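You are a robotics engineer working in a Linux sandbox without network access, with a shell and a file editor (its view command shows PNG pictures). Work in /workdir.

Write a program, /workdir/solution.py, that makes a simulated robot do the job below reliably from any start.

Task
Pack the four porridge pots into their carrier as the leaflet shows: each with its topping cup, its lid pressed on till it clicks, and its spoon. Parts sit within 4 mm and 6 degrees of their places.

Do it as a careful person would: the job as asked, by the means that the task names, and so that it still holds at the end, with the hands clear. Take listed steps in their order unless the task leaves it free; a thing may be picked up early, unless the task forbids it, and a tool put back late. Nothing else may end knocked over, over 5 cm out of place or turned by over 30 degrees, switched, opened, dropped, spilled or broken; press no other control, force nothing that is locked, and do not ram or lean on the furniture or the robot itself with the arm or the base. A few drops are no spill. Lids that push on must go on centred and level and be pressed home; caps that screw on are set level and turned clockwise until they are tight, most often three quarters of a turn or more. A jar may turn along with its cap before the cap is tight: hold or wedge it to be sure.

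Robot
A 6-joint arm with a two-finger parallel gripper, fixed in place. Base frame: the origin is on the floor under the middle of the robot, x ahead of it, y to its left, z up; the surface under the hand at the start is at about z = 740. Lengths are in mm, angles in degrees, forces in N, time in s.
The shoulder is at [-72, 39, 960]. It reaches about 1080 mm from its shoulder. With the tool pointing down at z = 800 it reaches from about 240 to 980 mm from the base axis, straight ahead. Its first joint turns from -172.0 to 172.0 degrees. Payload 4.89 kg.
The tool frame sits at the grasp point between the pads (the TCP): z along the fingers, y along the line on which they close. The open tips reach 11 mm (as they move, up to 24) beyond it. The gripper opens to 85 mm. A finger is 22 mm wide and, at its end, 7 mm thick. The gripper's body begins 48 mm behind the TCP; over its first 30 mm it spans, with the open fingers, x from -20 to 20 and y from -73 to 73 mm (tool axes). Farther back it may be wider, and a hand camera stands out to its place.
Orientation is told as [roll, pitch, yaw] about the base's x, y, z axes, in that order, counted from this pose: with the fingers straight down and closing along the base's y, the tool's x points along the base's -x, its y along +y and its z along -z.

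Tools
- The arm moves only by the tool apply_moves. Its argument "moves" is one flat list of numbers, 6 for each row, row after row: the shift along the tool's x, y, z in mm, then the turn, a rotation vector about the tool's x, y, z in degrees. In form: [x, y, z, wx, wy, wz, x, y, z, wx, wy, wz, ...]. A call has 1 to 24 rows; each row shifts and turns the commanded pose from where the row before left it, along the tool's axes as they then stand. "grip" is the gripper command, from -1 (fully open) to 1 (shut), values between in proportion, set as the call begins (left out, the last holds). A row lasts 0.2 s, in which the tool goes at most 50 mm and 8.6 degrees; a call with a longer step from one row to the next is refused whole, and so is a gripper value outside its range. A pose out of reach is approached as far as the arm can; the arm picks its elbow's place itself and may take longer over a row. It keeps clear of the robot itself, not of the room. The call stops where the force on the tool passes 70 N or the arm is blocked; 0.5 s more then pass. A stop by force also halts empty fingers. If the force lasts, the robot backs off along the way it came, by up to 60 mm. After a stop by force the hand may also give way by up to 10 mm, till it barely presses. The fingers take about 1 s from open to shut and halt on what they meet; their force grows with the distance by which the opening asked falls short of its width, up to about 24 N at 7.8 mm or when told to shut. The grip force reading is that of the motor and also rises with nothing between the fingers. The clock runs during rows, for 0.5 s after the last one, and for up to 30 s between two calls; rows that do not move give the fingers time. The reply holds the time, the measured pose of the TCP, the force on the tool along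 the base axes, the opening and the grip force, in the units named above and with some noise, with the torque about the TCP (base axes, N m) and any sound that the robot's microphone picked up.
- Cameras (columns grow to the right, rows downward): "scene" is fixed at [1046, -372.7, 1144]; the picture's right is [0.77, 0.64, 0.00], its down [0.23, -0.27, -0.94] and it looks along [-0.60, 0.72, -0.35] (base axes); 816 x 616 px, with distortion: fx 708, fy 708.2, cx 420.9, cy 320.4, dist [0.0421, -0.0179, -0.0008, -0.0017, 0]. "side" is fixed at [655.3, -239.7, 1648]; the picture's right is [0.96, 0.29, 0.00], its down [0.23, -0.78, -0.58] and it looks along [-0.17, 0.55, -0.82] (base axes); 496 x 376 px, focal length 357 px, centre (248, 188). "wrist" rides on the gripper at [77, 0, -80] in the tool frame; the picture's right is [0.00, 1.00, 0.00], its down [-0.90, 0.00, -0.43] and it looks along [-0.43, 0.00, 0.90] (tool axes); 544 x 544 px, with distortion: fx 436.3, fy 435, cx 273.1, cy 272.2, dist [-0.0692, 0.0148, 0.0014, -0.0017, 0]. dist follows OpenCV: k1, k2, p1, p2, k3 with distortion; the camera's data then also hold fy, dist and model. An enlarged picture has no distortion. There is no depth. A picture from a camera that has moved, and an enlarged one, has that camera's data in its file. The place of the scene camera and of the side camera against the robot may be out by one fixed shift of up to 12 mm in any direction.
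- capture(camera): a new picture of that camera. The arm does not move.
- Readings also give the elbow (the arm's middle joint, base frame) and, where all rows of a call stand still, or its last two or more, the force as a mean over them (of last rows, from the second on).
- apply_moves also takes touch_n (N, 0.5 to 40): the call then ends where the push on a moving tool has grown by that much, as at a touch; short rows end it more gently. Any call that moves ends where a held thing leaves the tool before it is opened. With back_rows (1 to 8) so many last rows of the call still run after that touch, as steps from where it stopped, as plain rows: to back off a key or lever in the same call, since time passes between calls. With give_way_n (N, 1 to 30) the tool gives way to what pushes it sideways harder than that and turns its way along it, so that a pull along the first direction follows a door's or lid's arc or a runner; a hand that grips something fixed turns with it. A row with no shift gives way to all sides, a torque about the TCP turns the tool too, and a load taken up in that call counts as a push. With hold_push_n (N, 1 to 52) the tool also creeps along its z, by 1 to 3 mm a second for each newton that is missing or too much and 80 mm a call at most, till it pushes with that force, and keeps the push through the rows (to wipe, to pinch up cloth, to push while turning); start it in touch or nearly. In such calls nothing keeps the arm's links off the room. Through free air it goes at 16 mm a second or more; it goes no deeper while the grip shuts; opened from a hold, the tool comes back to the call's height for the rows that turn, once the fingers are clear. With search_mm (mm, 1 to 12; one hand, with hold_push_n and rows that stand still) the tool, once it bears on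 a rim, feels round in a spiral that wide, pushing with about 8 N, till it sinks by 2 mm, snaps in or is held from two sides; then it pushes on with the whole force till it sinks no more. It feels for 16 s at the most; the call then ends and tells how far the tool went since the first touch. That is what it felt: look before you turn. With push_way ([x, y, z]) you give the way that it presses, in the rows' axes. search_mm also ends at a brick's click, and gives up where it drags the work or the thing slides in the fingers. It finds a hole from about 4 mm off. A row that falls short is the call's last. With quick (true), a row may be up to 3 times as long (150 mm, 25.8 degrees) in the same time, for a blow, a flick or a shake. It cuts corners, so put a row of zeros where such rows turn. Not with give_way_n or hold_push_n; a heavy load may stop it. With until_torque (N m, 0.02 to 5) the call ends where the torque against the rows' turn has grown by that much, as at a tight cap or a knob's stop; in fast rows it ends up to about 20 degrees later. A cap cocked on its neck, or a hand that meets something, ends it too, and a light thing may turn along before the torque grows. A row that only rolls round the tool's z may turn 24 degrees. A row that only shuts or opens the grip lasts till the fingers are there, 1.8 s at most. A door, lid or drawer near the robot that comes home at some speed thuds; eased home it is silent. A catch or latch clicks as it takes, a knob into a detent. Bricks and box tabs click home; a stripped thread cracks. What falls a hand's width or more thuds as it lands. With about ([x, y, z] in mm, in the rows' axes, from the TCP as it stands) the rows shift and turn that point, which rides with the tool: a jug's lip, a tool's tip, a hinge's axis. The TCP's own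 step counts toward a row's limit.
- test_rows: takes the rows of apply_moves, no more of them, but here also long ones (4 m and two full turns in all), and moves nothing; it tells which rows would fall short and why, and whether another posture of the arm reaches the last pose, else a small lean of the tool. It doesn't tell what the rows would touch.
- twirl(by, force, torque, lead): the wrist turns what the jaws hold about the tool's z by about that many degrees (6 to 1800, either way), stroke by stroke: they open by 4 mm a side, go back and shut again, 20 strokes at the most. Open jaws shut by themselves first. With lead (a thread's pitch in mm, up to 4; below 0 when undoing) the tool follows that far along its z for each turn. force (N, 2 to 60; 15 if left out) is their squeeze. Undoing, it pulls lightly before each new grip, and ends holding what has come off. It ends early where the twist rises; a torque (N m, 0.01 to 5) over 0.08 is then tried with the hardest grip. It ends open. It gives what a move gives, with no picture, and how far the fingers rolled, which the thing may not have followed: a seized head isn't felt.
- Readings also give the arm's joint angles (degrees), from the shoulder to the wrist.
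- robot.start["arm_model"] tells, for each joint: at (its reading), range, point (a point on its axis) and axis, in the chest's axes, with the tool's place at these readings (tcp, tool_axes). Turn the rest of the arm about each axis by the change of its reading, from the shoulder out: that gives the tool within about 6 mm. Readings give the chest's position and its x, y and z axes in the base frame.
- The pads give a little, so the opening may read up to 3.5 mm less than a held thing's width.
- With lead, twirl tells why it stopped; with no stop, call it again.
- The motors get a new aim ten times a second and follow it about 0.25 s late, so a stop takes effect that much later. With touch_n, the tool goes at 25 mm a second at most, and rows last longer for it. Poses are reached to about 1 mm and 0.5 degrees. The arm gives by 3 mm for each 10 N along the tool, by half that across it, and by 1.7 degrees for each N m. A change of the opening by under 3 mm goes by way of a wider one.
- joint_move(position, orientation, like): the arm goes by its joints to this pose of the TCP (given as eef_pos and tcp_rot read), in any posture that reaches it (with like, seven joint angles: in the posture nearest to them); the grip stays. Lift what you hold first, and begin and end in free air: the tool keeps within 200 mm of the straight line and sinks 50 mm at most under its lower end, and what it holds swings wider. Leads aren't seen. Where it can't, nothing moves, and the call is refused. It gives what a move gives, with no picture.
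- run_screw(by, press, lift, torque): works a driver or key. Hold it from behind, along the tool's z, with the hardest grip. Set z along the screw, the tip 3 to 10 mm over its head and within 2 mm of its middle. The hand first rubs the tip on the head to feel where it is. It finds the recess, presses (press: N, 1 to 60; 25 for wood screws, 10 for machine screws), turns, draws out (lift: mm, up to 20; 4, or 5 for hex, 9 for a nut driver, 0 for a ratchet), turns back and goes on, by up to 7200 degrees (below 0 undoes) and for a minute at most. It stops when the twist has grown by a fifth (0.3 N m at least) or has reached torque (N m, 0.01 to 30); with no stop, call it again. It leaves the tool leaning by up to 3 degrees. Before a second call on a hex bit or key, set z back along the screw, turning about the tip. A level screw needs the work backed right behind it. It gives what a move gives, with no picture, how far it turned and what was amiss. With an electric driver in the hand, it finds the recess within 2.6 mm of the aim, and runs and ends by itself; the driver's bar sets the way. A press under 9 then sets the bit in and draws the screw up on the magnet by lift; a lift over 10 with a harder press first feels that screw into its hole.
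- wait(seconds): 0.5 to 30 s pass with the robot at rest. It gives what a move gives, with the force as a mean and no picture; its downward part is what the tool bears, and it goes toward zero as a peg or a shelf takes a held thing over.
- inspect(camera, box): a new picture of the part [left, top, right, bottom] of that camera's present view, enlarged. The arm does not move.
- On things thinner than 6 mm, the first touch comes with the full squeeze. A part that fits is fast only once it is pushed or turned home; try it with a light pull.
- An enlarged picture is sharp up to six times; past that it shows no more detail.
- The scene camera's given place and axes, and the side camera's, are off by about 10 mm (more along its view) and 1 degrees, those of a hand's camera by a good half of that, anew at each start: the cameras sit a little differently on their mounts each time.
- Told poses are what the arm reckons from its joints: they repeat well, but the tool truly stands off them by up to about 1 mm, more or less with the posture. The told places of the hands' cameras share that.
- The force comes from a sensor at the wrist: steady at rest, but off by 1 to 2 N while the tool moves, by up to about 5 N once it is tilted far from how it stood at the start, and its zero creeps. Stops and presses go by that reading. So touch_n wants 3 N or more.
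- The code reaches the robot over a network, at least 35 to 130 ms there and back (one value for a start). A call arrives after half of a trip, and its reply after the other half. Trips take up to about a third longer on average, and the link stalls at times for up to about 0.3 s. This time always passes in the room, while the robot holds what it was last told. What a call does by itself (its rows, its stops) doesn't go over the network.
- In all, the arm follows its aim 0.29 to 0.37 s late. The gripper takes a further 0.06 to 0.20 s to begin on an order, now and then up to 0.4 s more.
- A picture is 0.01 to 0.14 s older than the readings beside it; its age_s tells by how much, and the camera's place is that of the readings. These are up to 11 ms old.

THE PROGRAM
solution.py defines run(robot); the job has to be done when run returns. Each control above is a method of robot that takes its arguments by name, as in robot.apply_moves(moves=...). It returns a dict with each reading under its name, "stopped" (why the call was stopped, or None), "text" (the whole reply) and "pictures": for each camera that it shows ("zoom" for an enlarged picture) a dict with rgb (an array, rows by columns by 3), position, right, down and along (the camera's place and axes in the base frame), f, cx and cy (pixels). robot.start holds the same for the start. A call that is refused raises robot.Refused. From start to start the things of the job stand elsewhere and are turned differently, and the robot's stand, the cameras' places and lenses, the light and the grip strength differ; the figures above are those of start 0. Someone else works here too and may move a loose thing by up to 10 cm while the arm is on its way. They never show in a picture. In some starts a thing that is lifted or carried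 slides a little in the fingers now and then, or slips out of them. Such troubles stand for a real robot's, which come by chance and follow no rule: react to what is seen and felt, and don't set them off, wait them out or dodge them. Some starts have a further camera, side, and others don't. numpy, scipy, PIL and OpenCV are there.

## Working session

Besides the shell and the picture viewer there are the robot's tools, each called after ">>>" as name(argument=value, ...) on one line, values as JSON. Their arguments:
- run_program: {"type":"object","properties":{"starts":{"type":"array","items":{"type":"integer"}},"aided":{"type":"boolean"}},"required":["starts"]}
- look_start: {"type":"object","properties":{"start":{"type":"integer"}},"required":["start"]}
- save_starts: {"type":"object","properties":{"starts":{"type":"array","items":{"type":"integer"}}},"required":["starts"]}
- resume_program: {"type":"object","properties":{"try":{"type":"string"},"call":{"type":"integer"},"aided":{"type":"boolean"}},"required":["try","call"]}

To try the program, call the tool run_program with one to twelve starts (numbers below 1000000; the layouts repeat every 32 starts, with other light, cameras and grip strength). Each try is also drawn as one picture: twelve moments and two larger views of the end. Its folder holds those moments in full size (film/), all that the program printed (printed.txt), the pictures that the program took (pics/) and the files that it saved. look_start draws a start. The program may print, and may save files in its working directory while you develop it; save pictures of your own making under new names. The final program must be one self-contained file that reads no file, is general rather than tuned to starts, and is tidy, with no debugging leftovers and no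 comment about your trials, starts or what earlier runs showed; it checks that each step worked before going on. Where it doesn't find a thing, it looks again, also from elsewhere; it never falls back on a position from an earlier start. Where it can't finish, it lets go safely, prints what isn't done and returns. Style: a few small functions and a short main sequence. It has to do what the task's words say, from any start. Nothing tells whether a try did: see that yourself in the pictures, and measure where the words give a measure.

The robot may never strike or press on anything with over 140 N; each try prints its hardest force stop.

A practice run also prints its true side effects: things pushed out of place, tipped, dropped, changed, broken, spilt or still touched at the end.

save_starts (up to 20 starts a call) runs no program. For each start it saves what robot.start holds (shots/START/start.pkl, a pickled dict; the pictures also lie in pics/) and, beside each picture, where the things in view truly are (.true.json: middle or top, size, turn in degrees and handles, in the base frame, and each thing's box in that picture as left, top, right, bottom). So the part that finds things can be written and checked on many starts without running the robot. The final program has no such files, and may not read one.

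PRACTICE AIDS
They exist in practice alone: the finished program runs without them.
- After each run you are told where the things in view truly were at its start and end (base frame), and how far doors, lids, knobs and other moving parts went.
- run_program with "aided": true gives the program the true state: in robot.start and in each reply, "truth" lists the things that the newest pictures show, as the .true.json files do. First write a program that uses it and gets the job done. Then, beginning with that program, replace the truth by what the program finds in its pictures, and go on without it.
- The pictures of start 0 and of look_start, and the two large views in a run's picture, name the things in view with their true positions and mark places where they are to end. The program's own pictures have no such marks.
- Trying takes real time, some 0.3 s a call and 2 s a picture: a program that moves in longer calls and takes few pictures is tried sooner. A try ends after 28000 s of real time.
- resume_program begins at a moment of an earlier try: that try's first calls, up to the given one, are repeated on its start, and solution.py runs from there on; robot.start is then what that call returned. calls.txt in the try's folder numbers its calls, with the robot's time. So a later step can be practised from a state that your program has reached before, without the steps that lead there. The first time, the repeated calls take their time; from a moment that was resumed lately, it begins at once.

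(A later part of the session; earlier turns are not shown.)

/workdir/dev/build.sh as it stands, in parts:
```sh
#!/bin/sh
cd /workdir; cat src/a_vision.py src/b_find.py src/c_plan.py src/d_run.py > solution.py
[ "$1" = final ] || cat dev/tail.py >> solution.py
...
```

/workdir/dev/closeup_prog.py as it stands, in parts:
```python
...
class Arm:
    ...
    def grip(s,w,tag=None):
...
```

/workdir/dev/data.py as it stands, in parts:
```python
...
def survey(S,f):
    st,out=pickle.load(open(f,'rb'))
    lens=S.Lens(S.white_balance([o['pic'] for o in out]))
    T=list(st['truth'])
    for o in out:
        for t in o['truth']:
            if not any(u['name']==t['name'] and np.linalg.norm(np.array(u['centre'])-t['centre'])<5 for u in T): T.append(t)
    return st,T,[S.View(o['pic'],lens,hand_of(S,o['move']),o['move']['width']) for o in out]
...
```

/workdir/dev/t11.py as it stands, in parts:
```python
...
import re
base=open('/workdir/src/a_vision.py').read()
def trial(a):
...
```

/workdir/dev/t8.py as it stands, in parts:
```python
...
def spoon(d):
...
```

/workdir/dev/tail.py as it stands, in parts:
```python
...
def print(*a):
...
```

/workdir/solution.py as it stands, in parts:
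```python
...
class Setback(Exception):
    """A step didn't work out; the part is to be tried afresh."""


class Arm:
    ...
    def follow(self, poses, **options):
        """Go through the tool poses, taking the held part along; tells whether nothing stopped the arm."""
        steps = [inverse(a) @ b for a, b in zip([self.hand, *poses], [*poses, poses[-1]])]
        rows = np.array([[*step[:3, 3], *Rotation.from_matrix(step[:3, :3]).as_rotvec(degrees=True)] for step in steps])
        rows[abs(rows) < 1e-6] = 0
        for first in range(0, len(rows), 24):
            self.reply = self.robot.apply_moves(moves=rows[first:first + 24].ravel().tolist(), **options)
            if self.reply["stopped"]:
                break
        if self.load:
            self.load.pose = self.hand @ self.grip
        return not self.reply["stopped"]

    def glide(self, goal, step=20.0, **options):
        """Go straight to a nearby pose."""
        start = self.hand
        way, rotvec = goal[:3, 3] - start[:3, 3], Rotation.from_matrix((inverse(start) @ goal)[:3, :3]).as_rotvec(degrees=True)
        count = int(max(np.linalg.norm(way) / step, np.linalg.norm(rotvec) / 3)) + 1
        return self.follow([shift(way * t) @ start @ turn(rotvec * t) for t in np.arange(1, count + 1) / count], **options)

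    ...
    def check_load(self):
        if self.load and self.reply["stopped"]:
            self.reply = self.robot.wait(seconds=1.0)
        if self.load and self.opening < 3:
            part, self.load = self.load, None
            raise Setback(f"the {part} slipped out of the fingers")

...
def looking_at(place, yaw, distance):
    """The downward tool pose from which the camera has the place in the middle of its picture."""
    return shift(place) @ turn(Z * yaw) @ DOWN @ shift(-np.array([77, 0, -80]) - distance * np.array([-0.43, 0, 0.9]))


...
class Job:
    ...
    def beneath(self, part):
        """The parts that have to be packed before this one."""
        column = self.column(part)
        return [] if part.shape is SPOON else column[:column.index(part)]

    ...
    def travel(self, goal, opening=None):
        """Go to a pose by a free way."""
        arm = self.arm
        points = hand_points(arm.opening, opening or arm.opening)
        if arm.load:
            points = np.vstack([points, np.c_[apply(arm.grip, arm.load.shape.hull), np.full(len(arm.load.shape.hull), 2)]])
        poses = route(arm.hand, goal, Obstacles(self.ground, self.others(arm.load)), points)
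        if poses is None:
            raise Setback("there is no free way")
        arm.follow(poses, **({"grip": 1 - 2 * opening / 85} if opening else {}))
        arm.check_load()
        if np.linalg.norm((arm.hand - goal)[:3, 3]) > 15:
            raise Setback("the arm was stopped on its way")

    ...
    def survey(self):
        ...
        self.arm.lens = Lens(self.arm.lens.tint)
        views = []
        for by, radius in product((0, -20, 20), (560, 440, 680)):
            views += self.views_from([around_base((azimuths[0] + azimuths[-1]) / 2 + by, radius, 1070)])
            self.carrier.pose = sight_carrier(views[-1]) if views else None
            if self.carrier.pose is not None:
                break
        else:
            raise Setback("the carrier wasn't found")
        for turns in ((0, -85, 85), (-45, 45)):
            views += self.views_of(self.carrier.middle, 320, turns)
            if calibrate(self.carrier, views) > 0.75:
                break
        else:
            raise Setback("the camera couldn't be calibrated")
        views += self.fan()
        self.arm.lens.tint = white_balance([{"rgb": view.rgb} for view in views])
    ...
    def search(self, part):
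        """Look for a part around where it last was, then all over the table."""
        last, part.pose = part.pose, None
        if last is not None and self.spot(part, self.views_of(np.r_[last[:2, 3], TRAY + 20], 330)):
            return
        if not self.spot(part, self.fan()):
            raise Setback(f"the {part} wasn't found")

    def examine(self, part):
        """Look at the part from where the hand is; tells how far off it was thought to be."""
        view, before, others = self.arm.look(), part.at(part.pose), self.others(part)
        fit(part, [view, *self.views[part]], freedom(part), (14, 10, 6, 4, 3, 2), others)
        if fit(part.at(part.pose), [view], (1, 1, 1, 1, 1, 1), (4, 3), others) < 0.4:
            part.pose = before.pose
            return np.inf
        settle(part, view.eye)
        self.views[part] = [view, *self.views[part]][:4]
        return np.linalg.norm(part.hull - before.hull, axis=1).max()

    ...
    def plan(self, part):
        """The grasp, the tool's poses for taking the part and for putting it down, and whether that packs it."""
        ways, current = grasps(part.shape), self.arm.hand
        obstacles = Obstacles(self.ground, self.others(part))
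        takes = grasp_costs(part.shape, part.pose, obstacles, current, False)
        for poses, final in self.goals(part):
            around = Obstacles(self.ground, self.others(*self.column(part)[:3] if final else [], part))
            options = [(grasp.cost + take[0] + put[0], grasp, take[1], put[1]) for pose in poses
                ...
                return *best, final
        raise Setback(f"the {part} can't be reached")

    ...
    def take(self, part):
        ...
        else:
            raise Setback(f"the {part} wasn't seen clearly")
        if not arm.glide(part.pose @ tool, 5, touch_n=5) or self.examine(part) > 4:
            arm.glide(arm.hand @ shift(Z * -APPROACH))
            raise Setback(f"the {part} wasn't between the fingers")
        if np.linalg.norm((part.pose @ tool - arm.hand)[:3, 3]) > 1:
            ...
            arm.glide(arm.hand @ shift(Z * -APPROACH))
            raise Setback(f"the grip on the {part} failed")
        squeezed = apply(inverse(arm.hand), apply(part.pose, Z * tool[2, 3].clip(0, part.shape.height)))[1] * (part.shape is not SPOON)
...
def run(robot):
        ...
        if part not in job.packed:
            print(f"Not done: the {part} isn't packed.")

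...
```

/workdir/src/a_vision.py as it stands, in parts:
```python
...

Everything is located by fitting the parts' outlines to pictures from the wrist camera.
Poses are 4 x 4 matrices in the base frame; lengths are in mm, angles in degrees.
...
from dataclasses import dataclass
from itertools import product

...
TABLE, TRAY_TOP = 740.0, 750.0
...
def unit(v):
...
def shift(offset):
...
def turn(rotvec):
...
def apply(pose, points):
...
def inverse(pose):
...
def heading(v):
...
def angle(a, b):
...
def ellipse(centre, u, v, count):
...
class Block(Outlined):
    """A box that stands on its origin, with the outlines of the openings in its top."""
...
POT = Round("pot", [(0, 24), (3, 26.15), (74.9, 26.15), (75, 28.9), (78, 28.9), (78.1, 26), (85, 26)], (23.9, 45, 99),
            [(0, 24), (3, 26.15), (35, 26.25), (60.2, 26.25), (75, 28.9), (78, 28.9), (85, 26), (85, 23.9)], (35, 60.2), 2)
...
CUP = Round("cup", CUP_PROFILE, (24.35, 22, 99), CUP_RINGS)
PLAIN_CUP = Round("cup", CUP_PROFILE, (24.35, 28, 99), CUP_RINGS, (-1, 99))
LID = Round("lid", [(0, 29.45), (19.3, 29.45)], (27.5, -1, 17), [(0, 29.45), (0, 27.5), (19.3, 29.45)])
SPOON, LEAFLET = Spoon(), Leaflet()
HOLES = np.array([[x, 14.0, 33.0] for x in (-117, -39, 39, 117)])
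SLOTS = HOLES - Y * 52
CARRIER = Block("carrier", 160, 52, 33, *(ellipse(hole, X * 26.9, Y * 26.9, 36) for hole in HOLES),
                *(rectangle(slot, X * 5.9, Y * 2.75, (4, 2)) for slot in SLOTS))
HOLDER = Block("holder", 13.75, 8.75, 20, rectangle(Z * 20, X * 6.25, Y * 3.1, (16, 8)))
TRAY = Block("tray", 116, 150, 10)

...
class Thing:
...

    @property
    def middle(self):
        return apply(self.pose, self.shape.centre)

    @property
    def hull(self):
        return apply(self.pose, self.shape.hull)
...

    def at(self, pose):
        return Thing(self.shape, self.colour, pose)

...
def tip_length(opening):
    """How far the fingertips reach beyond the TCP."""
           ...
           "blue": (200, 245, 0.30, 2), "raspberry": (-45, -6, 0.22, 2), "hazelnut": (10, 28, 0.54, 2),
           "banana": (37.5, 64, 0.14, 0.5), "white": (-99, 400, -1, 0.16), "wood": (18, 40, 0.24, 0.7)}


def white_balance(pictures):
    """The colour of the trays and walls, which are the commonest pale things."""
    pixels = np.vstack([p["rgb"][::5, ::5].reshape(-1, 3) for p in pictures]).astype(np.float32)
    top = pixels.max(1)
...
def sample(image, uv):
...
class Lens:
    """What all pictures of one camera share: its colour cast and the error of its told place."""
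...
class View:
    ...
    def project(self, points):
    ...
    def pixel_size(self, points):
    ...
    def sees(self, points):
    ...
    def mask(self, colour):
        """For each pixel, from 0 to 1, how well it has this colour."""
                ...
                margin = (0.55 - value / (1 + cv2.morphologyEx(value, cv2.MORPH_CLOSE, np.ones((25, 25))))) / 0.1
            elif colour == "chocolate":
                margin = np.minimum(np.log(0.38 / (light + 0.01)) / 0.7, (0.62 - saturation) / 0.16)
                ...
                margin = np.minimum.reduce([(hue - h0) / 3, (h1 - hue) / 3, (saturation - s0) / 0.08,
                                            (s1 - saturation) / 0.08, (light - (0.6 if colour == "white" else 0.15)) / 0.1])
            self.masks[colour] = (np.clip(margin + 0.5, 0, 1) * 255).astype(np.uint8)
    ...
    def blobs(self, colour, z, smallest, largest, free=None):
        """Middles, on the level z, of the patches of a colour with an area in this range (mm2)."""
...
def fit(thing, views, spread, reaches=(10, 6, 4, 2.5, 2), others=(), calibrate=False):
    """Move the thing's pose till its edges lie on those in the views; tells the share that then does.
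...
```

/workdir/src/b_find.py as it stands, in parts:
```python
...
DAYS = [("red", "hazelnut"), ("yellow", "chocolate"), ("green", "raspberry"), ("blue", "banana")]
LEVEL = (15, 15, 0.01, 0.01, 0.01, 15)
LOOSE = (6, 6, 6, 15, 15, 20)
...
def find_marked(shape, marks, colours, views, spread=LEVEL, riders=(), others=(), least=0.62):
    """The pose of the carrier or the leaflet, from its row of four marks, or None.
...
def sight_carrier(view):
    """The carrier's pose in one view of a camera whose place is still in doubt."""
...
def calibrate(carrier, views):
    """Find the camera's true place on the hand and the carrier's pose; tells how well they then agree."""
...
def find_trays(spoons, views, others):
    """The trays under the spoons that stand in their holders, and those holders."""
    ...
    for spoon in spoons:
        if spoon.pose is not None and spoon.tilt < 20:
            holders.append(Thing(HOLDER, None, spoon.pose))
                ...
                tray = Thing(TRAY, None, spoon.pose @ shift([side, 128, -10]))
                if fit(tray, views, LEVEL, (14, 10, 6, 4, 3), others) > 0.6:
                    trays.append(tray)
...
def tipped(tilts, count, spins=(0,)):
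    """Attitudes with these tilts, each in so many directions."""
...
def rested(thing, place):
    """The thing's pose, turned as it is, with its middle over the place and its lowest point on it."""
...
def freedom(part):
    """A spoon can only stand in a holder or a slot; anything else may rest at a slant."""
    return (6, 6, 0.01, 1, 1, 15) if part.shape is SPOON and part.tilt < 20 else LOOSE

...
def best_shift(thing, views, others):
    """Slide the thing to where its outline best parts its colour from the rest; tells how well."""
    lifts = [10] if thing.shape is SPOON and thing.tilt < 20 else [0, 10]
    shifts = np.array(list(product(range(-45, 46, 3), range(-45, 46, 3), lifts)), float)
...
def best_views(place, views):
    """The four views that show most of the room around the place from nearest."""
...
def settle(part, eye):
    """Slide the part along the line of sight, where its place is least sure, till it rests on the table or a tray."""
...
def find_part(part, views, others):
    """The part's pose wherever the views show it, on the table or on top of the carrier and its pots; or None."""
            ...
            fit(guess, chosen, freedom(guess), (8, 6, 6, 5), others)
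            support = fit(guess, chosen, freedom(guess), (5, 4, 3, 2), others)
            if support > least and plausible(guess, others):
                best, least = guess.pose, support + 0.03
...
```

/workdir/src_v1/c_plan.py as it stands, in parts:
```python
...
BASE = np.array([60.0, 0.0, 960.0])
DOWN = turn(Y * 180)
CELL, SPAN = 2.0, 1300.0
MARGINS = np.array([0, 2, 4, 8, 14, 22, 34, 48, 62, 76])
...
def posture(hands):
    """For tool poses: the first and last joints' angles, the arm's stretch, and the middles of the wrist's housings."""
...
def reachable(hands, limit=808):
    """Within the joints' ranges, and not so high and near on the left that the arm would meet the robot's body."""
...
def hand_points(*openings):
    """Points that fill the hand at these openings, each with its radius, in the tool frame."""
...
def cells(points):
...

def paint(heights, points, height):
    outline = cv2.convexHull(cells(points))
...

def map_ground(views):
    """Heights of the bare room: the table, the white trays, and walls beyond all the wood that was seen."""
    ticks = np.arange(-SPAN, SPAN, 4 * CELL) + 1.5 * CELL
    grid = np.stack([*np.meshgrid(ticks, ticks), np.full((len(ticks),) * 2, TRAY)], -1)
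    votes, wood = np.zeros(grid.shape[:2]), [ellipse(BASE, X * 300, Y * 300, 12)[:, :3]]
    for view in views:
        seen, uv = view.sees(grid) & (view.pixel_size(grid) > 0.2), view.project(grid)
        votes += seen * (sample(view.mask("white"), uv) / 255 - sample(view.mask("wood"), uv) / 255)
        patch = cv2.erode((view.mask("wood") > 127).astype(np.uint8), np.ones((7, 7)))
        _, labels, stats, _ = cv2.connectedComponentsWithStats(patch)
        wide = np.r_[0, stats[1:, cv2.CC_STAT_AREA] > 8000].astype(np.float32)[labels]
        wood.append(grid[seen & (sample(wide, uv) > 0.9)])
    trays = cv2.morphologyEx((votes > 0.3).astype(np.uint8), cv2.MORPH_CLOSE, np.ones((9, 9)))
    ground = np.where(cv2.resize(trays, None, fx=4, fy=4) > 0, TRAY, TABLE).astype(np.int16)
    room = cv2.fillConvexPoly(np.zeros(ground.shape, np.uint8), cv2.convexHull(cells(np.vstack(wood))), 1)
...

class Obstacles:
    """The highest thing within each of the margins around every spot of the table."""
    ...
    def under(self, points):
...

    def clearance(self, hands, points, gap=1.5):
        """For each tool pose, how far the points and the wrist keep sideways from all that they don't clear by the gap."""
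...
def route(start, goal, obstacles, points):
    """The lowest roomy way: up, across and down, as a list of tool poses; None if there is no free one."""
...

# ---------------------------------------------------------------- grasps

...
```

View /workdir/view/a.png

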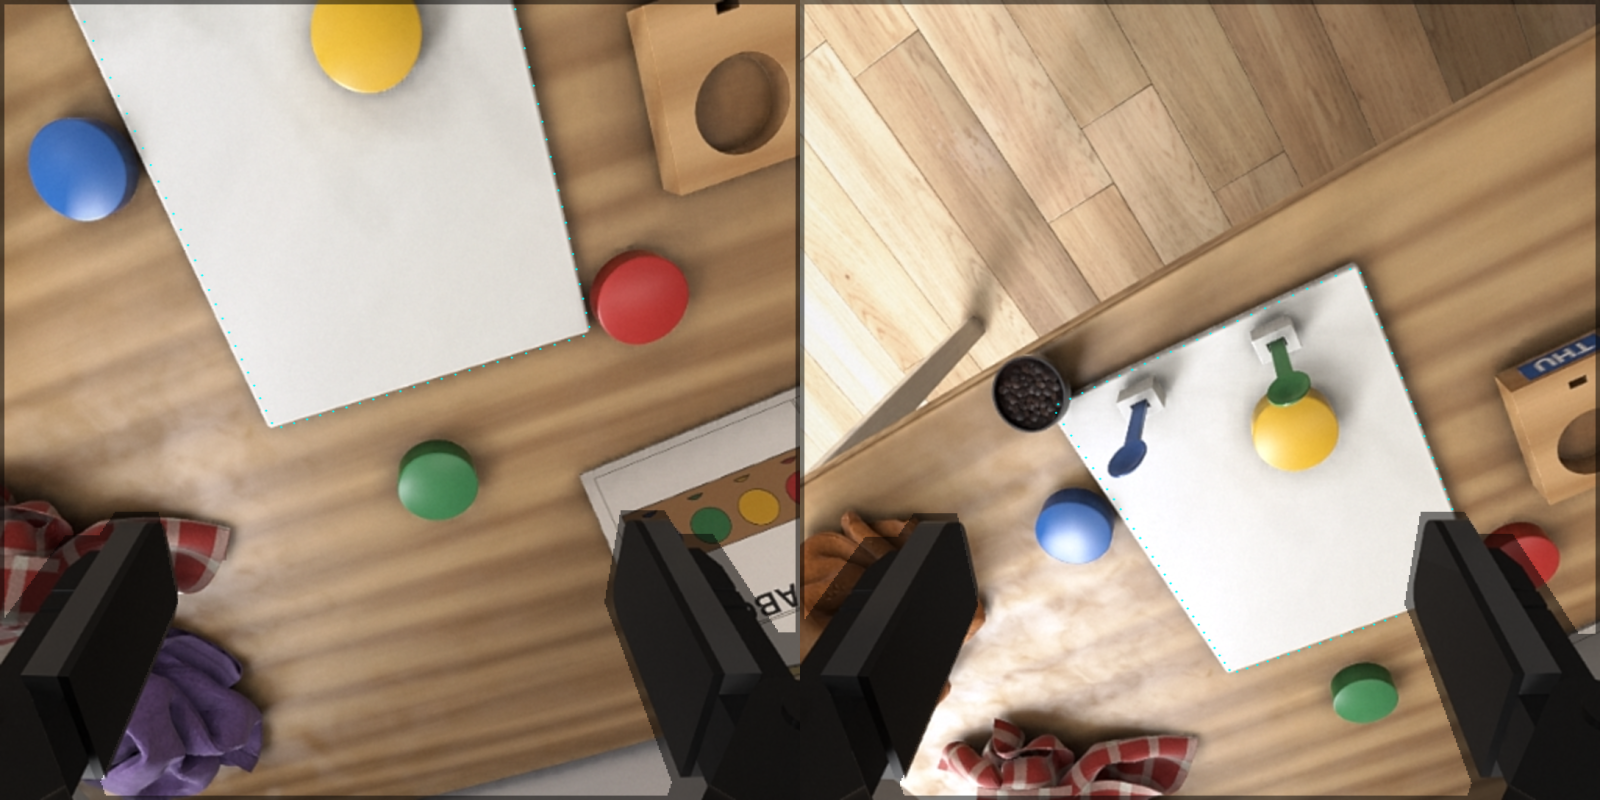

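```bash
cd /workdir && python3 - <<'EOF'
import re
p='src/a_vision.py'; s=open(p).read()
s=s.replace('TRAY = Block("tray", 116, 150, 10)','TRAY = Block("tray", 117.7, 150, 10)')
s=s.replace('''    def at(self, pose):
        return Thing''','''    @property
    def standing_spoon(self):
        return self.shape is SPOON and self.tilt < 20

    def at(self, pose):
        return Thing''')
s=s.replace(''', "white": (-99, 400, -1, 0.16), "wood"''',', "wood"').replace('''(light - (0.6 if colour == "white" else 0.15)) / 0.1''','(light - 0.15) / 0.1')
open(p,'w').write(s)
p='src/b_find.py'; s=open(p).read()
s=s.replace("if spoon.pose is not None and spoon.tilt < 20:","if spoon.pose is not None and spoon.standing_spoon:").replace("(14, 10, 6, 4, 3), others) > 0.6:","(14, 10, 6, 4, 3), others) > 0.5:")
s=s.replace("if part.shape is SPOON and part.tilt < 20 else LOOSE","if part.standing_spoon else LOOSE").replace("[10] if thing.shape is SPOON and thing.tilt < 20 else","[10] if thing.standing_spoon else")
s=s.replace('''            support = fit(guess, chosen, freedom(guess), (5, 4, 3, 2), others)
''','''            holder = [Thing(HOLDER, None, guess.pose)] if guess.standing_spoon else []
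            support = fit(guess, chosen, freedom(guess), (5, 4, 3, 2), others + holder)
''')
open(p,'w').write(s)

p='src/c_plan.py'; s=open(p).read()
a=s.index("def map_ground("); b=s.index("class Obstacles:")
s=s[:a]+'''def map_ground(views):
    """Heights of the bare room: the table, and walls beyond all the wood that was seen."""
    ticks = np.arange(-SPAN, SPAN, 8.0)
    grid = np.stack([*np.meshgrid(ticks, ticks), np.full((len(ticks),) * 2, TABLE)], -1)
    wood = [ellipse(BASE, X * 300, Y * 300, 12)[:, :3]]
    for view in views:
        patch = cv2.erode((view.mask("wood") > 127).astype(np.uint8), np.ones((7, 7)))
        _, labels, stats, _ = cv2.connectedComponentsWithStats(patch)
        wide = np.r_[0, stats[1:, cv2.CC_STAT_AREA] > 8000].astype(np.float32)[labels]
        wood.append(grid[view.sees(grid) & (view.pixel_size(grid) > 0.2) & (sample(wide, view.project(grid)) > 0.9)])
    return cv2.fillConvexPoly(level_ground(3000), cv2.convexHull(cells(np.vstack(wood))), TABLE)


'''+s[b:]
s=s.replace('''def paint(heights''','''def level_ground(height):
    return np.full((int(2 * SPAN / CELL),) * 2, height, np.int16)


def paint(heights''')
s=s.replace("def clearance(self, hands, points, gap=1.5):","def clearance(self, hands, points, gap=1.0):")
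a=s.index("# ---------------------------------------------------------------- grasps")
s=s[:a]+'''def parking_spots(obstacles, among, near):
    """Free, flat spots among the things, at an easy reach and not far from a place."""
    area = cv2.convexHull(np.array([thing.middle[:2] for thing in among], np.float32))
    spots = np.array([(x, y, 0) for x, y in product(np.arange(-1000.0, 1000, 20), repeat=2)
                      if cv2.pointPolygonTest(area, (x, y), False) > 0]).reshape(-1, 3)
    heights = obstacles.under(spots)
    spots[:, 2] = heights[:, 0]
    lowest = cv2.erode(obstacles.layers[..., 0], np.ones((45, 45)))[tuple(cells(spots).T[::-1])]
    room = MARGINS[(heights <= spots[:, 2:]).sum(1) - 1] * (lowest == spots[:, 2]) * (spots[:, 2] <= TRAY_TOP)
    order = np.argsort(np.linalg.norm(spots - near, axis=1) / 20 - room + abs(np.hypot(*(spots - BASE)[:, :2].T) - 600) / 8)
    chosen = []
    for spot in spots[order][room[order] >= 48]:
        if all(np.linalg.norm(spot - other) > 80 for other in chosen):
            chosen.append(spot)
    return chosen[:7]


# ---------------------------------------------------------------- grasps

APPROACH = 80


@dataclass
class Grasp:
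    """A way to hold a part: the tool's pose in the part's frame, the width held, the opening around the part,
    a cost for being less sure than others, and whether the part can be packed with it."""
    tool: np.ndarray
    width: float
    opening: float
    cost: float
    final: bool


def grasps(shape):
    def family(point, beyond, width, opening, leans, cost=0, spins=(0,)):
        """The fingers close on the point and reach so far beyond it, leaning from the part's axis."""
        return [Grasp(shift(point) @ turn(Z * spin) @ turn(Y * lean * side) @ DOWN @ shift(Z * (beyond - tip_length(width))),
                      width, opening, cost + min(lean, 45) / 2, lean < 40)
                for lean in leans for side in {1, -1 if lean % 180 else 1} for spin in spins]
    slight, steep = (0, 12, 24, 35), (45, 60, 90, 120, 135, 180)
    if shape is POT:
        return family(Z * 76.5, 15, 57.3, 72, slight) + family(Z * 44, 14, 52, 72, steep[:5], 10)
    if shape is LID:
        return family(Z * 12, 7, 58.3, 72, slight[:3]) + family(Z * 13, 3, 58.3, 72, slight, 15) + family(Z * 8, 0, 58.3, 72, steep, 20)
    if shape is not SPOON:
        return family(Z * 23, 3, 52, 68, slight) + family(Z * 23, 0, 52, 68, steep[:3], 20) + family(Z * 19, -5, 52, 68, steep[3:], 20)
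    found = family((0, 0.9, 91), 10, 6.5, 28, slight[:3], spins=(0, 180))
    for lean, (corner, cost) in product((45, 60, 90, 120), ((7, 0), (1, 10), (0, 25))):
        beyond = (corner - 11 * abs(np.cos(np.radians(lean)))) / np.sin(np.radians(lean))
        found += family(Z * 56, beyond, 10, 26, [lean], cost, (90, 270))
    return found


def grasp_costs(shape, pose, obstacles, current, placing=False):
    """For each grasp of the shape at this pose: the least cost, and the spin of the shape that has it."""
    spins = np.array([turn(Z * spin) for spin in (range(0, 360, 10) if isinstance(shape, Round) else [0])])
    found = []
    for grasp in grasps(shape):
        hands = pose @ spins @ grasp.tool
        slant = np.degrees(np.arccos(np.clip(-hands[:, 2, 2], -1, 1)))
        stations = [hands, hands @ shift(Z * -35), hands @ shift(Z * -APPROACH), shift(Z * 45) @ hands]
        usable = (slant < 66) & np.all([reachable(h) for h in (*stations, shift(Z * 90) @ hands)], 0)
        costs = np.full(len(hands), np.inf)
        if usable.any() and (grasp.final or not placing):
            points = hand_points(grasp.width, grasp.width + 8 if placing else grasp.opening)
            room = np.min([obstacles.clearance(h[usable], points) for h in stations], 0)
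            _, roll, stretch, _ = posture(hands[usable])
            costs[usable] = (np.where(room < 0, np.inf, 80 / (1 + np.maximum(room, 0) / 2)) + slant[usable] / 5
                             + abs(roll - posture(current)[1]) / 60 + np.maximum(abs(roll) - 140, 0) / 3
                             + np.maximum(stretch - 780, 0) / 2 + grasp.cost / 2)
        found.append((costs.min(), spins[costs.argmin()]))
    return [np.array(column) for column in zip(*found)]


def next_step(takes, puts):
    """Which place and grasp come next on the cheapest way to the first of the places, with new grips at up to
    three others; None if there is no such way. takes holds each grasp's cost now, puts its cost at each place."""
    onward = np.r_[0, np.full(len(puts) - 1, np.inf)][:, None]
    for _ in range(3):
        onward[1:, 0] = (puts[1:] + (puts + onward).min(0)).min(1) + 100
    totals = takes + puts + onward
    return np.unravel_index(totals.argmin(), totals.shape) if totals.min() < np.inf else None
'''
open(p,'w').write(s)
EOF
cat > src/d_run.py <<'EOF'

# ---------------------------------------------------------------- the arm

class Setback(Exception):
    """A step didn't work out; the part is to be tried afresh."""


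class Arm:
    def __init__(self, robot):
        self.robot, self.reply, self.heard = robot, robot.start, ""
        self.lens = Lens(white_balance([robot.start["pictures"]["scene"]["rgb"]]))
        self.load = self.grip = None

    @property
    def hand(self):
        pose = shift(self.reply["eef_pos"])
        pose[:3, :3] = Rotation.from_euler("xyz", self.reply["tcp_rot"], degrees=True).as_matrix()
        return pose @ DOWN

    @property
    def opening(self):
        return self.reply["width"]

    def follow(self, poses, **options):
        """Go through the tool poses, taking the held part along; tells whether nothing stopped the arm."""
        steps = [inverse(a) @ b for a, b in zip([self.hand, *poses], [*poses, poses[-1]])]
        rows = np.array([[*step[:3, 3], *Rotation.from_matrix(step[:3, :3]).as_rotvec(degrees=True)] for step in steps])
        rows[abs(rows) < 1e-6] = 0
        for first in range(0, len(rows), 24):
            self.reply = self.robot.apply_moves(moves=rows[first:first + 24].ravel().tolist(), **options)
            self.heard += self.reply["text"].partition("heard:")[2].partition("\n")[0]
            if self.reply["stopped"]:
                break
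        stopped = self.reply["stopped"]
        if self.load:
            self.load.pose = self.hand @ self.grip
            if stopped or self.opening < 3:
                self.check_load()
        return not stopped

    def check_load(self):
        self.reply = self.robot.wait(seconds=1.0)
        if self.opening < 3:
            part, self.load = self.load, None
            raise Setback(f"the {part} slipped out of the fingers")

    def glide(self, goal, step=20.0, **options):
        """Go straight to a nearby pose."""
        start = self.hand
        way, rotvec = goal[:3, 3] - start[:3, 3], Rotation.from_matrix((inverse(start) @ goal)[:3, :3]).as_rotvec(degrees=True)
        count = int(max(np.linalg.norm(way) / step, np.linalg.norm(rotvec) / 3)) + 1
        return self.follow([shift(way * t) @ start @ turn(rotvec * t) for t in np.arange(1, count + 1) / count], **options)

    def back_off(self):
        self.glide(self.hand @ shift(Z * -APPROACH), 12)

    def open_to(self, opening):
        self.reply = self.robot.apply_moves(moves=[0.0] * 6, grip=float(1 - 2 * opening / 85))

    def hold(self, part):
        self.load, self.grip = part, inverse(self.hand) @ part.pose

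    def hand_for(self, pose, above=0.0):
        """The tool's pose that brings the held part so far above a pose."""
        return shift(Z * above) @ pose @ inverse(self.grip)

    def release(self):
        self.load = None
        self.open_to(min(self.opening + (7 if self.opening < 20 else 11), 85))
        self.back_off()

    def look(self):
        return View(self.robot.capture(camera="wrist")["pictures"]["wrist"], self.lens, self.hand, self.opening)


def looking_at(place, yaw, distance):
    """The downward tool pose from which the camera has the place in the middle of its picture."""
    return shift(place) @ turn(Z * yaw) @ DOWN @ shift(-np.array([77, 0, -80]) - distance * np.array([-0.43, 0, 0.9]))


def around_base(azimuth, radius):
    return shift(BASE * (1, 1, 0)) @ turn(Z * azimuth) @ shift([radius, 0, 1070]) @ DOWN


# ---------------------------------------------------------------- what is where

ABOVE_ALL = 880.0
WIDE, NARROW = (14, 10, 6, 4, 3, 2), (6, 4, 3, 2)
SEEN = 0.3


@dataclass
class Place:
    """Where a part can be put: the thing that takes it (None for the table or a tray), the part's pose
    in that thing's frame, and how deep it goes in."""
    host: Thing
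    offset: np.ndarray
    depth: float

    @property
    def pose(self):
        return self.host.pose @ self.offset if self.host else self.offset


class Scene:
    """Knows the things on the table, and moves the arm among them to look at them."""

    def __init__(self, arm):
        self.arm, self.carrier, self.fixtures, self.ground = arm, Thing(CARRIER), [], level_ground(ABOVE_ALL)
        self.pots, self.lids, self.spoons = ([Thing(shape, day[0]) for day in DAYS] for shape in (POT, LID, SPOON))
        self.cups = [Thing(PLAIN_CUP if day[1] in ("banana", "chocolate") else CUP, day[1]) for day in DAYS]
        self.parts = self.pots + self.cups + self.lids + self.spoons
        self.packed, self.views = [], {part: [] for part in self.parts}
        self.fan_offsets = cycle([(0, 0), (10, 70), (-10, 30)])

    def others(self, *excluded):
        return [thing for thing in (self.carrier, *self.fixtures, *self.parts) if thing.pose is not None and thing not in excluded]

    def beneath(self, part):
        """The parts that have to be packed before this one."""
        index = self.parts.index(part)
        return [] if part.shape is SPOON else self.parts[index % 4:index:4]

    def seat(self, part):
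        day = self.parts.index(part) % 4
        if part.shape is POT:
            return Place(self.carrier, shift(HOLES[day] - Z * 20), 20)
        if part.shape is SPOON:
            return Place(self.carrier, shift(SLOTS[day] - Z * 24), 24)
        return Place(self.pots[day], shift(Z * (78 if part.shape is LID else 67)), 18)

    def in_seat(self, part):
        """Whether the part is where and how it belongs, as far as pictures can tell."""
        seat = part.at(self.seat(part).pose)
        facing = isinstance(part.shape, Round) or angle(part.pose[:3, 1], seat.pose[:3, 1]) < 20
        return facing and part.tilt < 8 and np.linalg.norm(part.middle - seat.middle) < 4.5

    def travel(self, *goals, opening=None):
        """Go to the first of the tool poses to which there is a free way."""
        arm, obstacles = self.arm, Obstacles(self.ground, self.others(self.arm.load))
        points = hand_points(arm.opening, opening or arm.opening)
        if arm.load:
            points = np.vstack([points, np.c_[apply(arm.grip, arm.load.shape.hull), np.full(len(arm.load.shape.hull), 2)]])
        poses = next(filter(None, (route(arm.hand, goal, obstacles, points) for goal in goals)), None)
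        if poses is None:
            raise Setback("there is no free way")
        arm.follow(poses, **({"grip": 1 - 2 * opening / 85} if opening else {}))
        if np.linalg.norm((arm.hand - poses[-1])[:3, 3]) > 15:
            raise Setback("the arm was stopped on its way")

    def views_from(self, hands):
        views, load = [], self.arm.load
        for hand in hands:
            try:
                self.travel(hand, opening=None if load else 85)
                views.append(self.arm.look())
            except Setback:
                if self.arm.load is not load:
                    raise
        return views

    def views_of(self, place, distance, turns=(0, -60, 60)):
        return self.views_from([looking_at(place, heading(place - BASE) + by, distance) for by in turns])

    def fan(self):
        """Views of the whole table, each time from other spots."""
        middle, (aside, out) = heading(self.carrier.middle - BASE), next(self.fan_offsets)
        stations = [(by, 440) for by in (-40, -20, 0, 20, 40)] + [(by, 660) for by in (34, 17, 0, -17, -34)]
        side = 1 if heading(self.arm.hand[:3, 3] - BASE) < middle else -1
        return self.views_from([around_base(middle + aside + side * by, radius + out) for by, radius in stations])

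    def first_views(self):
        """Views of the carrier that calibrate the camera. The scene camera tells roughly where to look."""
        scene = View(self.arm.robot.start["pictures"]["scene"], Lens(self.arm.lens.tint))
        spots = np.vstack([scene.blobs(colour, TRAY_TOP + 20, 600, 12000) for colour in ("yellow", "green")]) - BASE
        azimuths = [heading(spot) for spot in spots if 350 < np.hypot(*spot[:2]) < 1100] or [heading(self.arm.hand[:3, 3])]
        views = []
        for by, radius in product((0, -20, 20, -40, 40), (560, 440, 680)):
            views += self.views_from([around_base((min(azimuths) + max(azimuths)) / 2 + by, radius)])
            self.carrier.pose = sight_carrier(views[-1]) if views else None
            for turns in ((0, -85, 85), (-45, 45)) if self.carrier.pose is not None else ():
                views += self.views_of(self.carrier.middle, 320, turns)
                if calibrate(self.carrier, views) > 0.75:
                    return views
        raise Setback("the carrier wasn't found")

    def survey(self):
        """Find the carrier, the leaflet, the walls, the parts and the trays."""
        views = self.first_views() + self.fan()
        self.arm.lens.tint = white_balance([view.rgb for view in views])
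        for view in views:
            view.masks.clear()
        fit(self.carrier, views, LEVEL, (4, 3, 2, 2), calibrate=True)
        leaflet = find_marked(LEAFLET, LEAFLET.marks, [day[0] for day in DAYS], views, least=0.5)
        self.fixtures += [Thing(LEAFLET, None, leaflet)] if leaflet is not None else []
        missing = [part for part in self.parts if not self.spot(part, views)]
        if missing:
            views += self.fan()
            for part in missing:
                self.spot(part, views)
        self.ground = map_ground(views)
        self.fixtures += find_trays(self.spoons, views, self.others())

    def spot(self, part, views):
        part.pose = find_part(part, views, self.others(part))
        if part.pose is not None:
            self.views[part] = best_views(part.middle, views)[:3]
        return part.pose is not None

    def search(self, part):
        """Look for a part around where it last was, then all over the table."""
        last, part.pose = part.pose, None
        if last is not None and self.spot(part, self.views_of(np.r_[apply(last, part.shape.centre)[:2], TRAY_TOP + 30], 330)):
            return
        if not self.spot(part, self.fan()):
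            raise Setback(f"the {part} wasn't found")

    def examine(self, part):
        """Look at the part from where the hand is; tells how far off it was thought to be."""
        view, found, others = self.arm.look(), part.at(part.pose), self.others(part)
        fit(found, [view, *self.views[part]], freedom(part), WIDE, others)
        if fit(found.at(found.pose), [view], (1, 1, 1, 1, 1, 1), (4, 3), others) < SEEN:
            return np.inf
        settle(found, view.eye)
        error = np.linalg.norm(found.hull - part.hull, axis=1).max()
        part.pose, self.views[part] = found.pose, [view, *self.views[part]][:4]
        return error

    def move(self, thing, pose):
        """Note a new pose; what is packed goes along with the carrier."""
        for part in self.packed if thing is self.carrier else ():
            part.pose = pose @ inverse(thing.pose) @ part.pose
        thing.pose = pose

    def search_carrier(self):
        riders = [part.at(inverse(self.carrier.pose) @ part.pose) for part in self.packed]
        for turns in ((0,), (-60, 60), (-120, 120)):
            views = self.views_of(self.carrier.middle, 400, turns)
            pose = find_marked(CARRIER, SLOTS, ["slot"] * 4, views, LEVEL, riders, self.others(self.carrier, *self.packed), 0.5)
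            if pose is not None:
                return self.move(self.carrier, pose)
        raise Setback("the carrier wasn't found")

    def sight_host(self, host, view, reaches):
        """Measure anew the thing that takes a part; tells whether it is about where it was."""
        if host is None:
            return True
        if host.shape is POT:
            self.sight_host(self.carrier, view, reaches)
        found = host.at(host.pose)
        seen = fit(found, [view], (3, 3, 0.01, 0.01, 0.01, 2), reaches, self.others(host)) > SEEN + 0.1
        if seen:
            self.move(host, found.pose)
        return seen

    def sight_load(self, view, reaches):
        """Measure how the part sits in the fingers: it can slide along the pads and turn between them."""
        part, across = self.arm.load, abs(self.arm.grip[1, :3])
        fit(part, [view], np.r_[2.5 - 1.8 * across, 0.8 + 3 * across], reaches, self.others(part))
        self.arm.hold(part)

    def confirm(self, part):
        """Tell whether the part is seen in its seat, from where the hand is or else from all round."""
        view, found = self.arm.look(), part.at(self.seat(part).pose)
        self.sight_host(self.seat(part).host, view, NARROW)
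        support = fit(found, [view], (2, 2, 1, 3, 3, 2), WIDE[1:], self.others(part))
        part.pose = found.pose
        if support < SEEN or not self.in_seat(part):
            self.search(part)
        return self.in_seat(part)


# ---------------------------------------------------------------- handling

def parking_places(scene, part, obstacles):
    """Places where the part can be put down to be gripped anew."""
    places = []
    for spot in parking_spots(obstacles, [thing for thing in scene.others() if thing.shape is not LEAFLET], part.middle):
        ways = tipped([90], 8, (90, -90)) if part.shape is SPOON else tipped([0], 1) + tipped([88], 8)
        places += [Place(None, rested(part.at(turn(Z * heading(spot - BASE)) @ way), spot), 6) for way in ways]
    for holder in scene.fixtures if part.shape is SPOON else ():
        if holder.shape is HOLDER and all(np.linalg.norm(spoon.middle - holder.middle) > 60 for spoon in scene.others(part, holder, *scene.fixtures)):
            places += [Place(holder, turn(Z * by), 20) for by in (0, 180)]
    return places


def plan(scene, part):
    """The next step toward the part's seat: the grasp, the part's spin for it, and the place to bring it to."""
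    obstacles, current, places = Obstacles(scene.ground, scene.others(part)), scene.arm.hand, [scene.seat(part)]
    takes, take_spins = grasp_costs(part.shape, part.pose, obstacles, current)
    around_seat = Obstacles(scene.ground, scene.others(part, *scene.beneath(part)))
    puts = [grasp_costs(part.shape, places[0].pose, around_seat, current, placing=True)]
    if not np.isfinite(takes + puts[0][0]).any() and np.isfinite(takes).any():
        places += parking_places(scene, part, obstacles)
        puts += [grasp_costs(part.shape, place.pose, obstacles, current) for place in places[1:]]
    step = next_step(takes, np.array([costs for costs, _ in puts]))
    if step is None:
        raise Setback(f"the {part} can't be reached")
    where, how = step
    place = Place(places[where].host, places[where].offset @ puts[where][1][how], places[where].depth)
    return grasps(part.shape)[how], take_spins[how], place


def approach(scene, part):
    """Bring the open hand before the part, with the part seen where it is thought to be; tells the grasp and the place."""
    for _ in range(4):
        grasp, spin, place = plan(scene, part)
        part.pose = part.pose @ spin
        scene.travel(part.pose @ grasp.tool @ shift(Z * -APPROACH), opening=grasp.opening)
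        error = scene.examine(part)
        if error < 5:
            return grasp, place
        if error == np.inf:
            scene.search(part)
    raise Setback(f"the {part} wasn't seen clearly")


def take(scene, part, grasp):
    """Close the fingers on the part and lift it."""
    arm = scene.arm
    if not arm.glide(part.pose @ grasp.tool, 5, touch_n=5) or scene.examine(part) > 4:
        arm.back_off()
        raise Setback(f"the {part} wasn't between the fingers")
    if np.linalg.norm((part.pose @ grasp.tool - arm.hand)[:3, 3]) > 1:
        arm.glide(part.pose @ grasp.tool, 2, touch_n=5)
    arm.open_to(0)
    if abs(arm.opening - grasp.width) > 3:
        arm.release()
        raise Setback(f"the grip on the {part} failed")
    off_centre = (inverse(arm.hand) @ part.pose @ grasp.tool)[1, 3]
    part.pose, scene.views[part] = shift(-off_centre * arm.hand[:3, 1]) @ part.pose, []
    arm.hold(part)
    arm.glide(shift(Z * 35) @ arm.hand, 10)


def hover(scene, place):
    """Bring the held part over the place, with both in sight."""
    arm = scene.arm
    for _ in range(3):
        low = arm.hand_for(place.pose, place.depth + 25)
        high = shift(Z * max(ABOVE_ALL - place.pose[2, 3] - place.depth - 25, 0) * bool(place.host)) @ low
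        scene.travel(shift(-25 * unit(high[:3, 0] * (1, 1, 0))) @ high, high, low)
        view = arm.look()
        scene.sight_load(view, WIDE)
        if scene.sight_host(place.host, view, WIDE[1:]):
            return
        scene.search_carrier()
    raise Setback(f"the place for the {arm.load} wasn't seen clearly")


def lower(scene, place):
    """Lower the held part into the place, trying a little to each side if it meets the rim; tells whether it went in."""
    arm = scene.arm
    arm.glide(arm.hand_for(place.pose, (arm.load.pose - place.pose)[2, 3]))
    arm.glide(arm.hand_for(place.pose, place.depth + 7), 5, touch_n=5)
    for nudge in (0 * X, 0 * X, X, -X, Y, -Y):
        view = arm.look()
        scene.sight_load(view, NARROW)
        if not scene.sight_host(place.host, view, NARROW):
            break
        goal = place.pose @ shift(1.2 * nudge)
        arm.glide(arm.hand_for(goal, place.depth + 3), 2, touch_n=5)
        arm.glide(arm.hand_for(goal, -4), 1.5, touch_n=7 if place.host else 4)
        if place.host is None or (arm.load.pose - goal)[2, 3] < 4:
            return True
        arm.glide(arm.hand_for(goal, place.depth + 7), 5)
    return False


def put(scene, place):
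    for _ in range(2):
        hover(scene, place)
        if lower(scene, place):
            return scene.arm.release()
    raise Setback(f"the {scene.arm.load} didn't go in")


def press_home(scene, lid):
    """Press a lid that hasn't clicked with the shut fingertips."""
    arm = scene.arm
    top = shift(apply(lid.pose, Z * (LID.height + tip_length(0)))) @ turn(Z * heading(-arm.hand[:3, 0])) @ DOWN
    scene.travel(shift(Z * 25) @ top, opening=1)
    arm.glide(shift(Z * -14) @ top, 1.5, touch_n=25)
    arm.back_off()
    if "snap" not in arm.heard:
        raise Setback(f"the {lid} didn't click")


def pack(scene, part):
    """Bring a part to its seat, with new grips on the way where it lies badly."""
    if part.pose is None:
        scene.search(part)
    for _ in range(6):
        grasp, place = approach(scene, part)
        scene.origin = Place(None, part.pose, 20)
        take(scene, part, grasp)
        scene.arm.heard = ""
        put(scene, place)
        if place.host is scene.seat(part).host:
            if part.shape is LID and "snap" not in scene.arm.heard:
                press_home(scene, part)
            if scene.confirm(part):
                return scene.packed.append(part)
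        else:
            scene.search(part)
    raise Setback(f"the {part} didn't get to its place")


def attempt(scene, part):
    """Try a few times to pack a part. After a setback a held part goes back to where it was taken from."""
    for _ in range(3):
        try:
            if scene.arm.load:
                put(scene, scene.origin)
            return pack(scene, part)
        except Setback as setback:
            print(f"Setback: {setback}.")
    if scene.arm.load:
        put(scene, scene.origin)


def run(robot):
    scene = Scene(Arm(robot))
    try:
        scene.survey()
        for step in (scene.pots, scene.cups, scene.lids, scene.spoons):
            for part in sorted(step, key=lambda part: part.pose is None or part.tilt > 30) * 2:
                if part not in scene.packed and all(earlier in scene.packed for earlier in scene.beneath(part)):
                    attempt(scene, part)
        scene.views_of(scene.carrier.middle, 400, (0,))
    except Setback as setback:
        print(f"Setback: {setback}.")
    for part in scene.parts:
        if part not in scene.packed:
            print(f"Not done: the {part} isn't packed.")
EOF
python3 - <<'EOF'
p='/workdir/src/a_vision.py'; s=open(p).read()
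s=s.replace("from itertools import product","from itertools import cycle, product")
s=s.replace('''def white_balance(pictures):''','''def white_balance(images):''').replace('''p["rgb"][::5, ::5].reshape(-1, 3) for p in pictures''','''rgb[::5, ::5].reshape(-1, 3) for rgb in images''')
open(p,'w').write(s)
for p in ('/workdir/dev/data.py','/workdir/dev/t6.py'):
    s=open(p).read(); s=s.replace("S.white_balance([o['pic'] for o in out])","S.white_balance([o['pic']['rgb'] for o in out])"); open(p,'w').write(s)
EOF
cd dev; python3 t5.py
```

```text
32 cal 0.94 [ 0.9 -0.8] leaflet 0.81 2.7s  trays 0.74 0.69 0.75 0.70 10s
33 cal 0.95 [ 0.8 -0.5] leaflet 0.73 2.9s  trays 0.56 0.72 0.64 12s
34 cal 0.93 [-0.1 -0.6] leaflet 0.80 2.9s [chocolate cup 0.68 1.8 6]  trays 0.66 0.66 0.73 0.67 17s
37 cal 0.95 [-0.6 -0.8] leaflet 0.75 2.7s [yellow spoon 0.51 2.6 -1]  trays 0.64 0.63 0.68 0.74 18s
39 cal 0.96 [-0.4  0.4] leaflet 0.80 2.9s  trays 0.65 0.62 0.64 0.66 17s
40 cal 0.93 [0.8 0.6] leaflet 0.80 2.7s  trays 0.59 0.59 0.68 0.68 19s
41 cal 0.92 [-1.4  1.1] leaflet 0.81 2.9s [chocolate cup 0.61 2.2 5]  trays 0.74 0.74 0.74 0.68 39s
42 cal 0.95 [0.2 0.6] leaflet 0.80 3.5s  trays 0.68 0.70 0.78 0.78 12s
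43 cal 0.93 [-0.2  0.4] leaflet 0.78 3.1s [chocolate cup 0.76 5.0 -1]  trays 0.64 0.56 0.73 0.66 20s
44 cal 0.95 [ 0.  -0.3] leaflet 0.73 2.7s [blue spoon 0.45 1.6 -1]  trays 0.67 0.77 0.67 0.76 11s
47 cal 0.94 [0.2 1.1] leaflet 0.79 3.0s  trays 0.60 0.67 0.67 0.67 23s
48 cal 0.94 [-0.   1.5] leaflet 0.74 2.2s [raspberry cup 0.70 1.2 -6]  trays 0.64 0.63 0.56 0.64 17s
```

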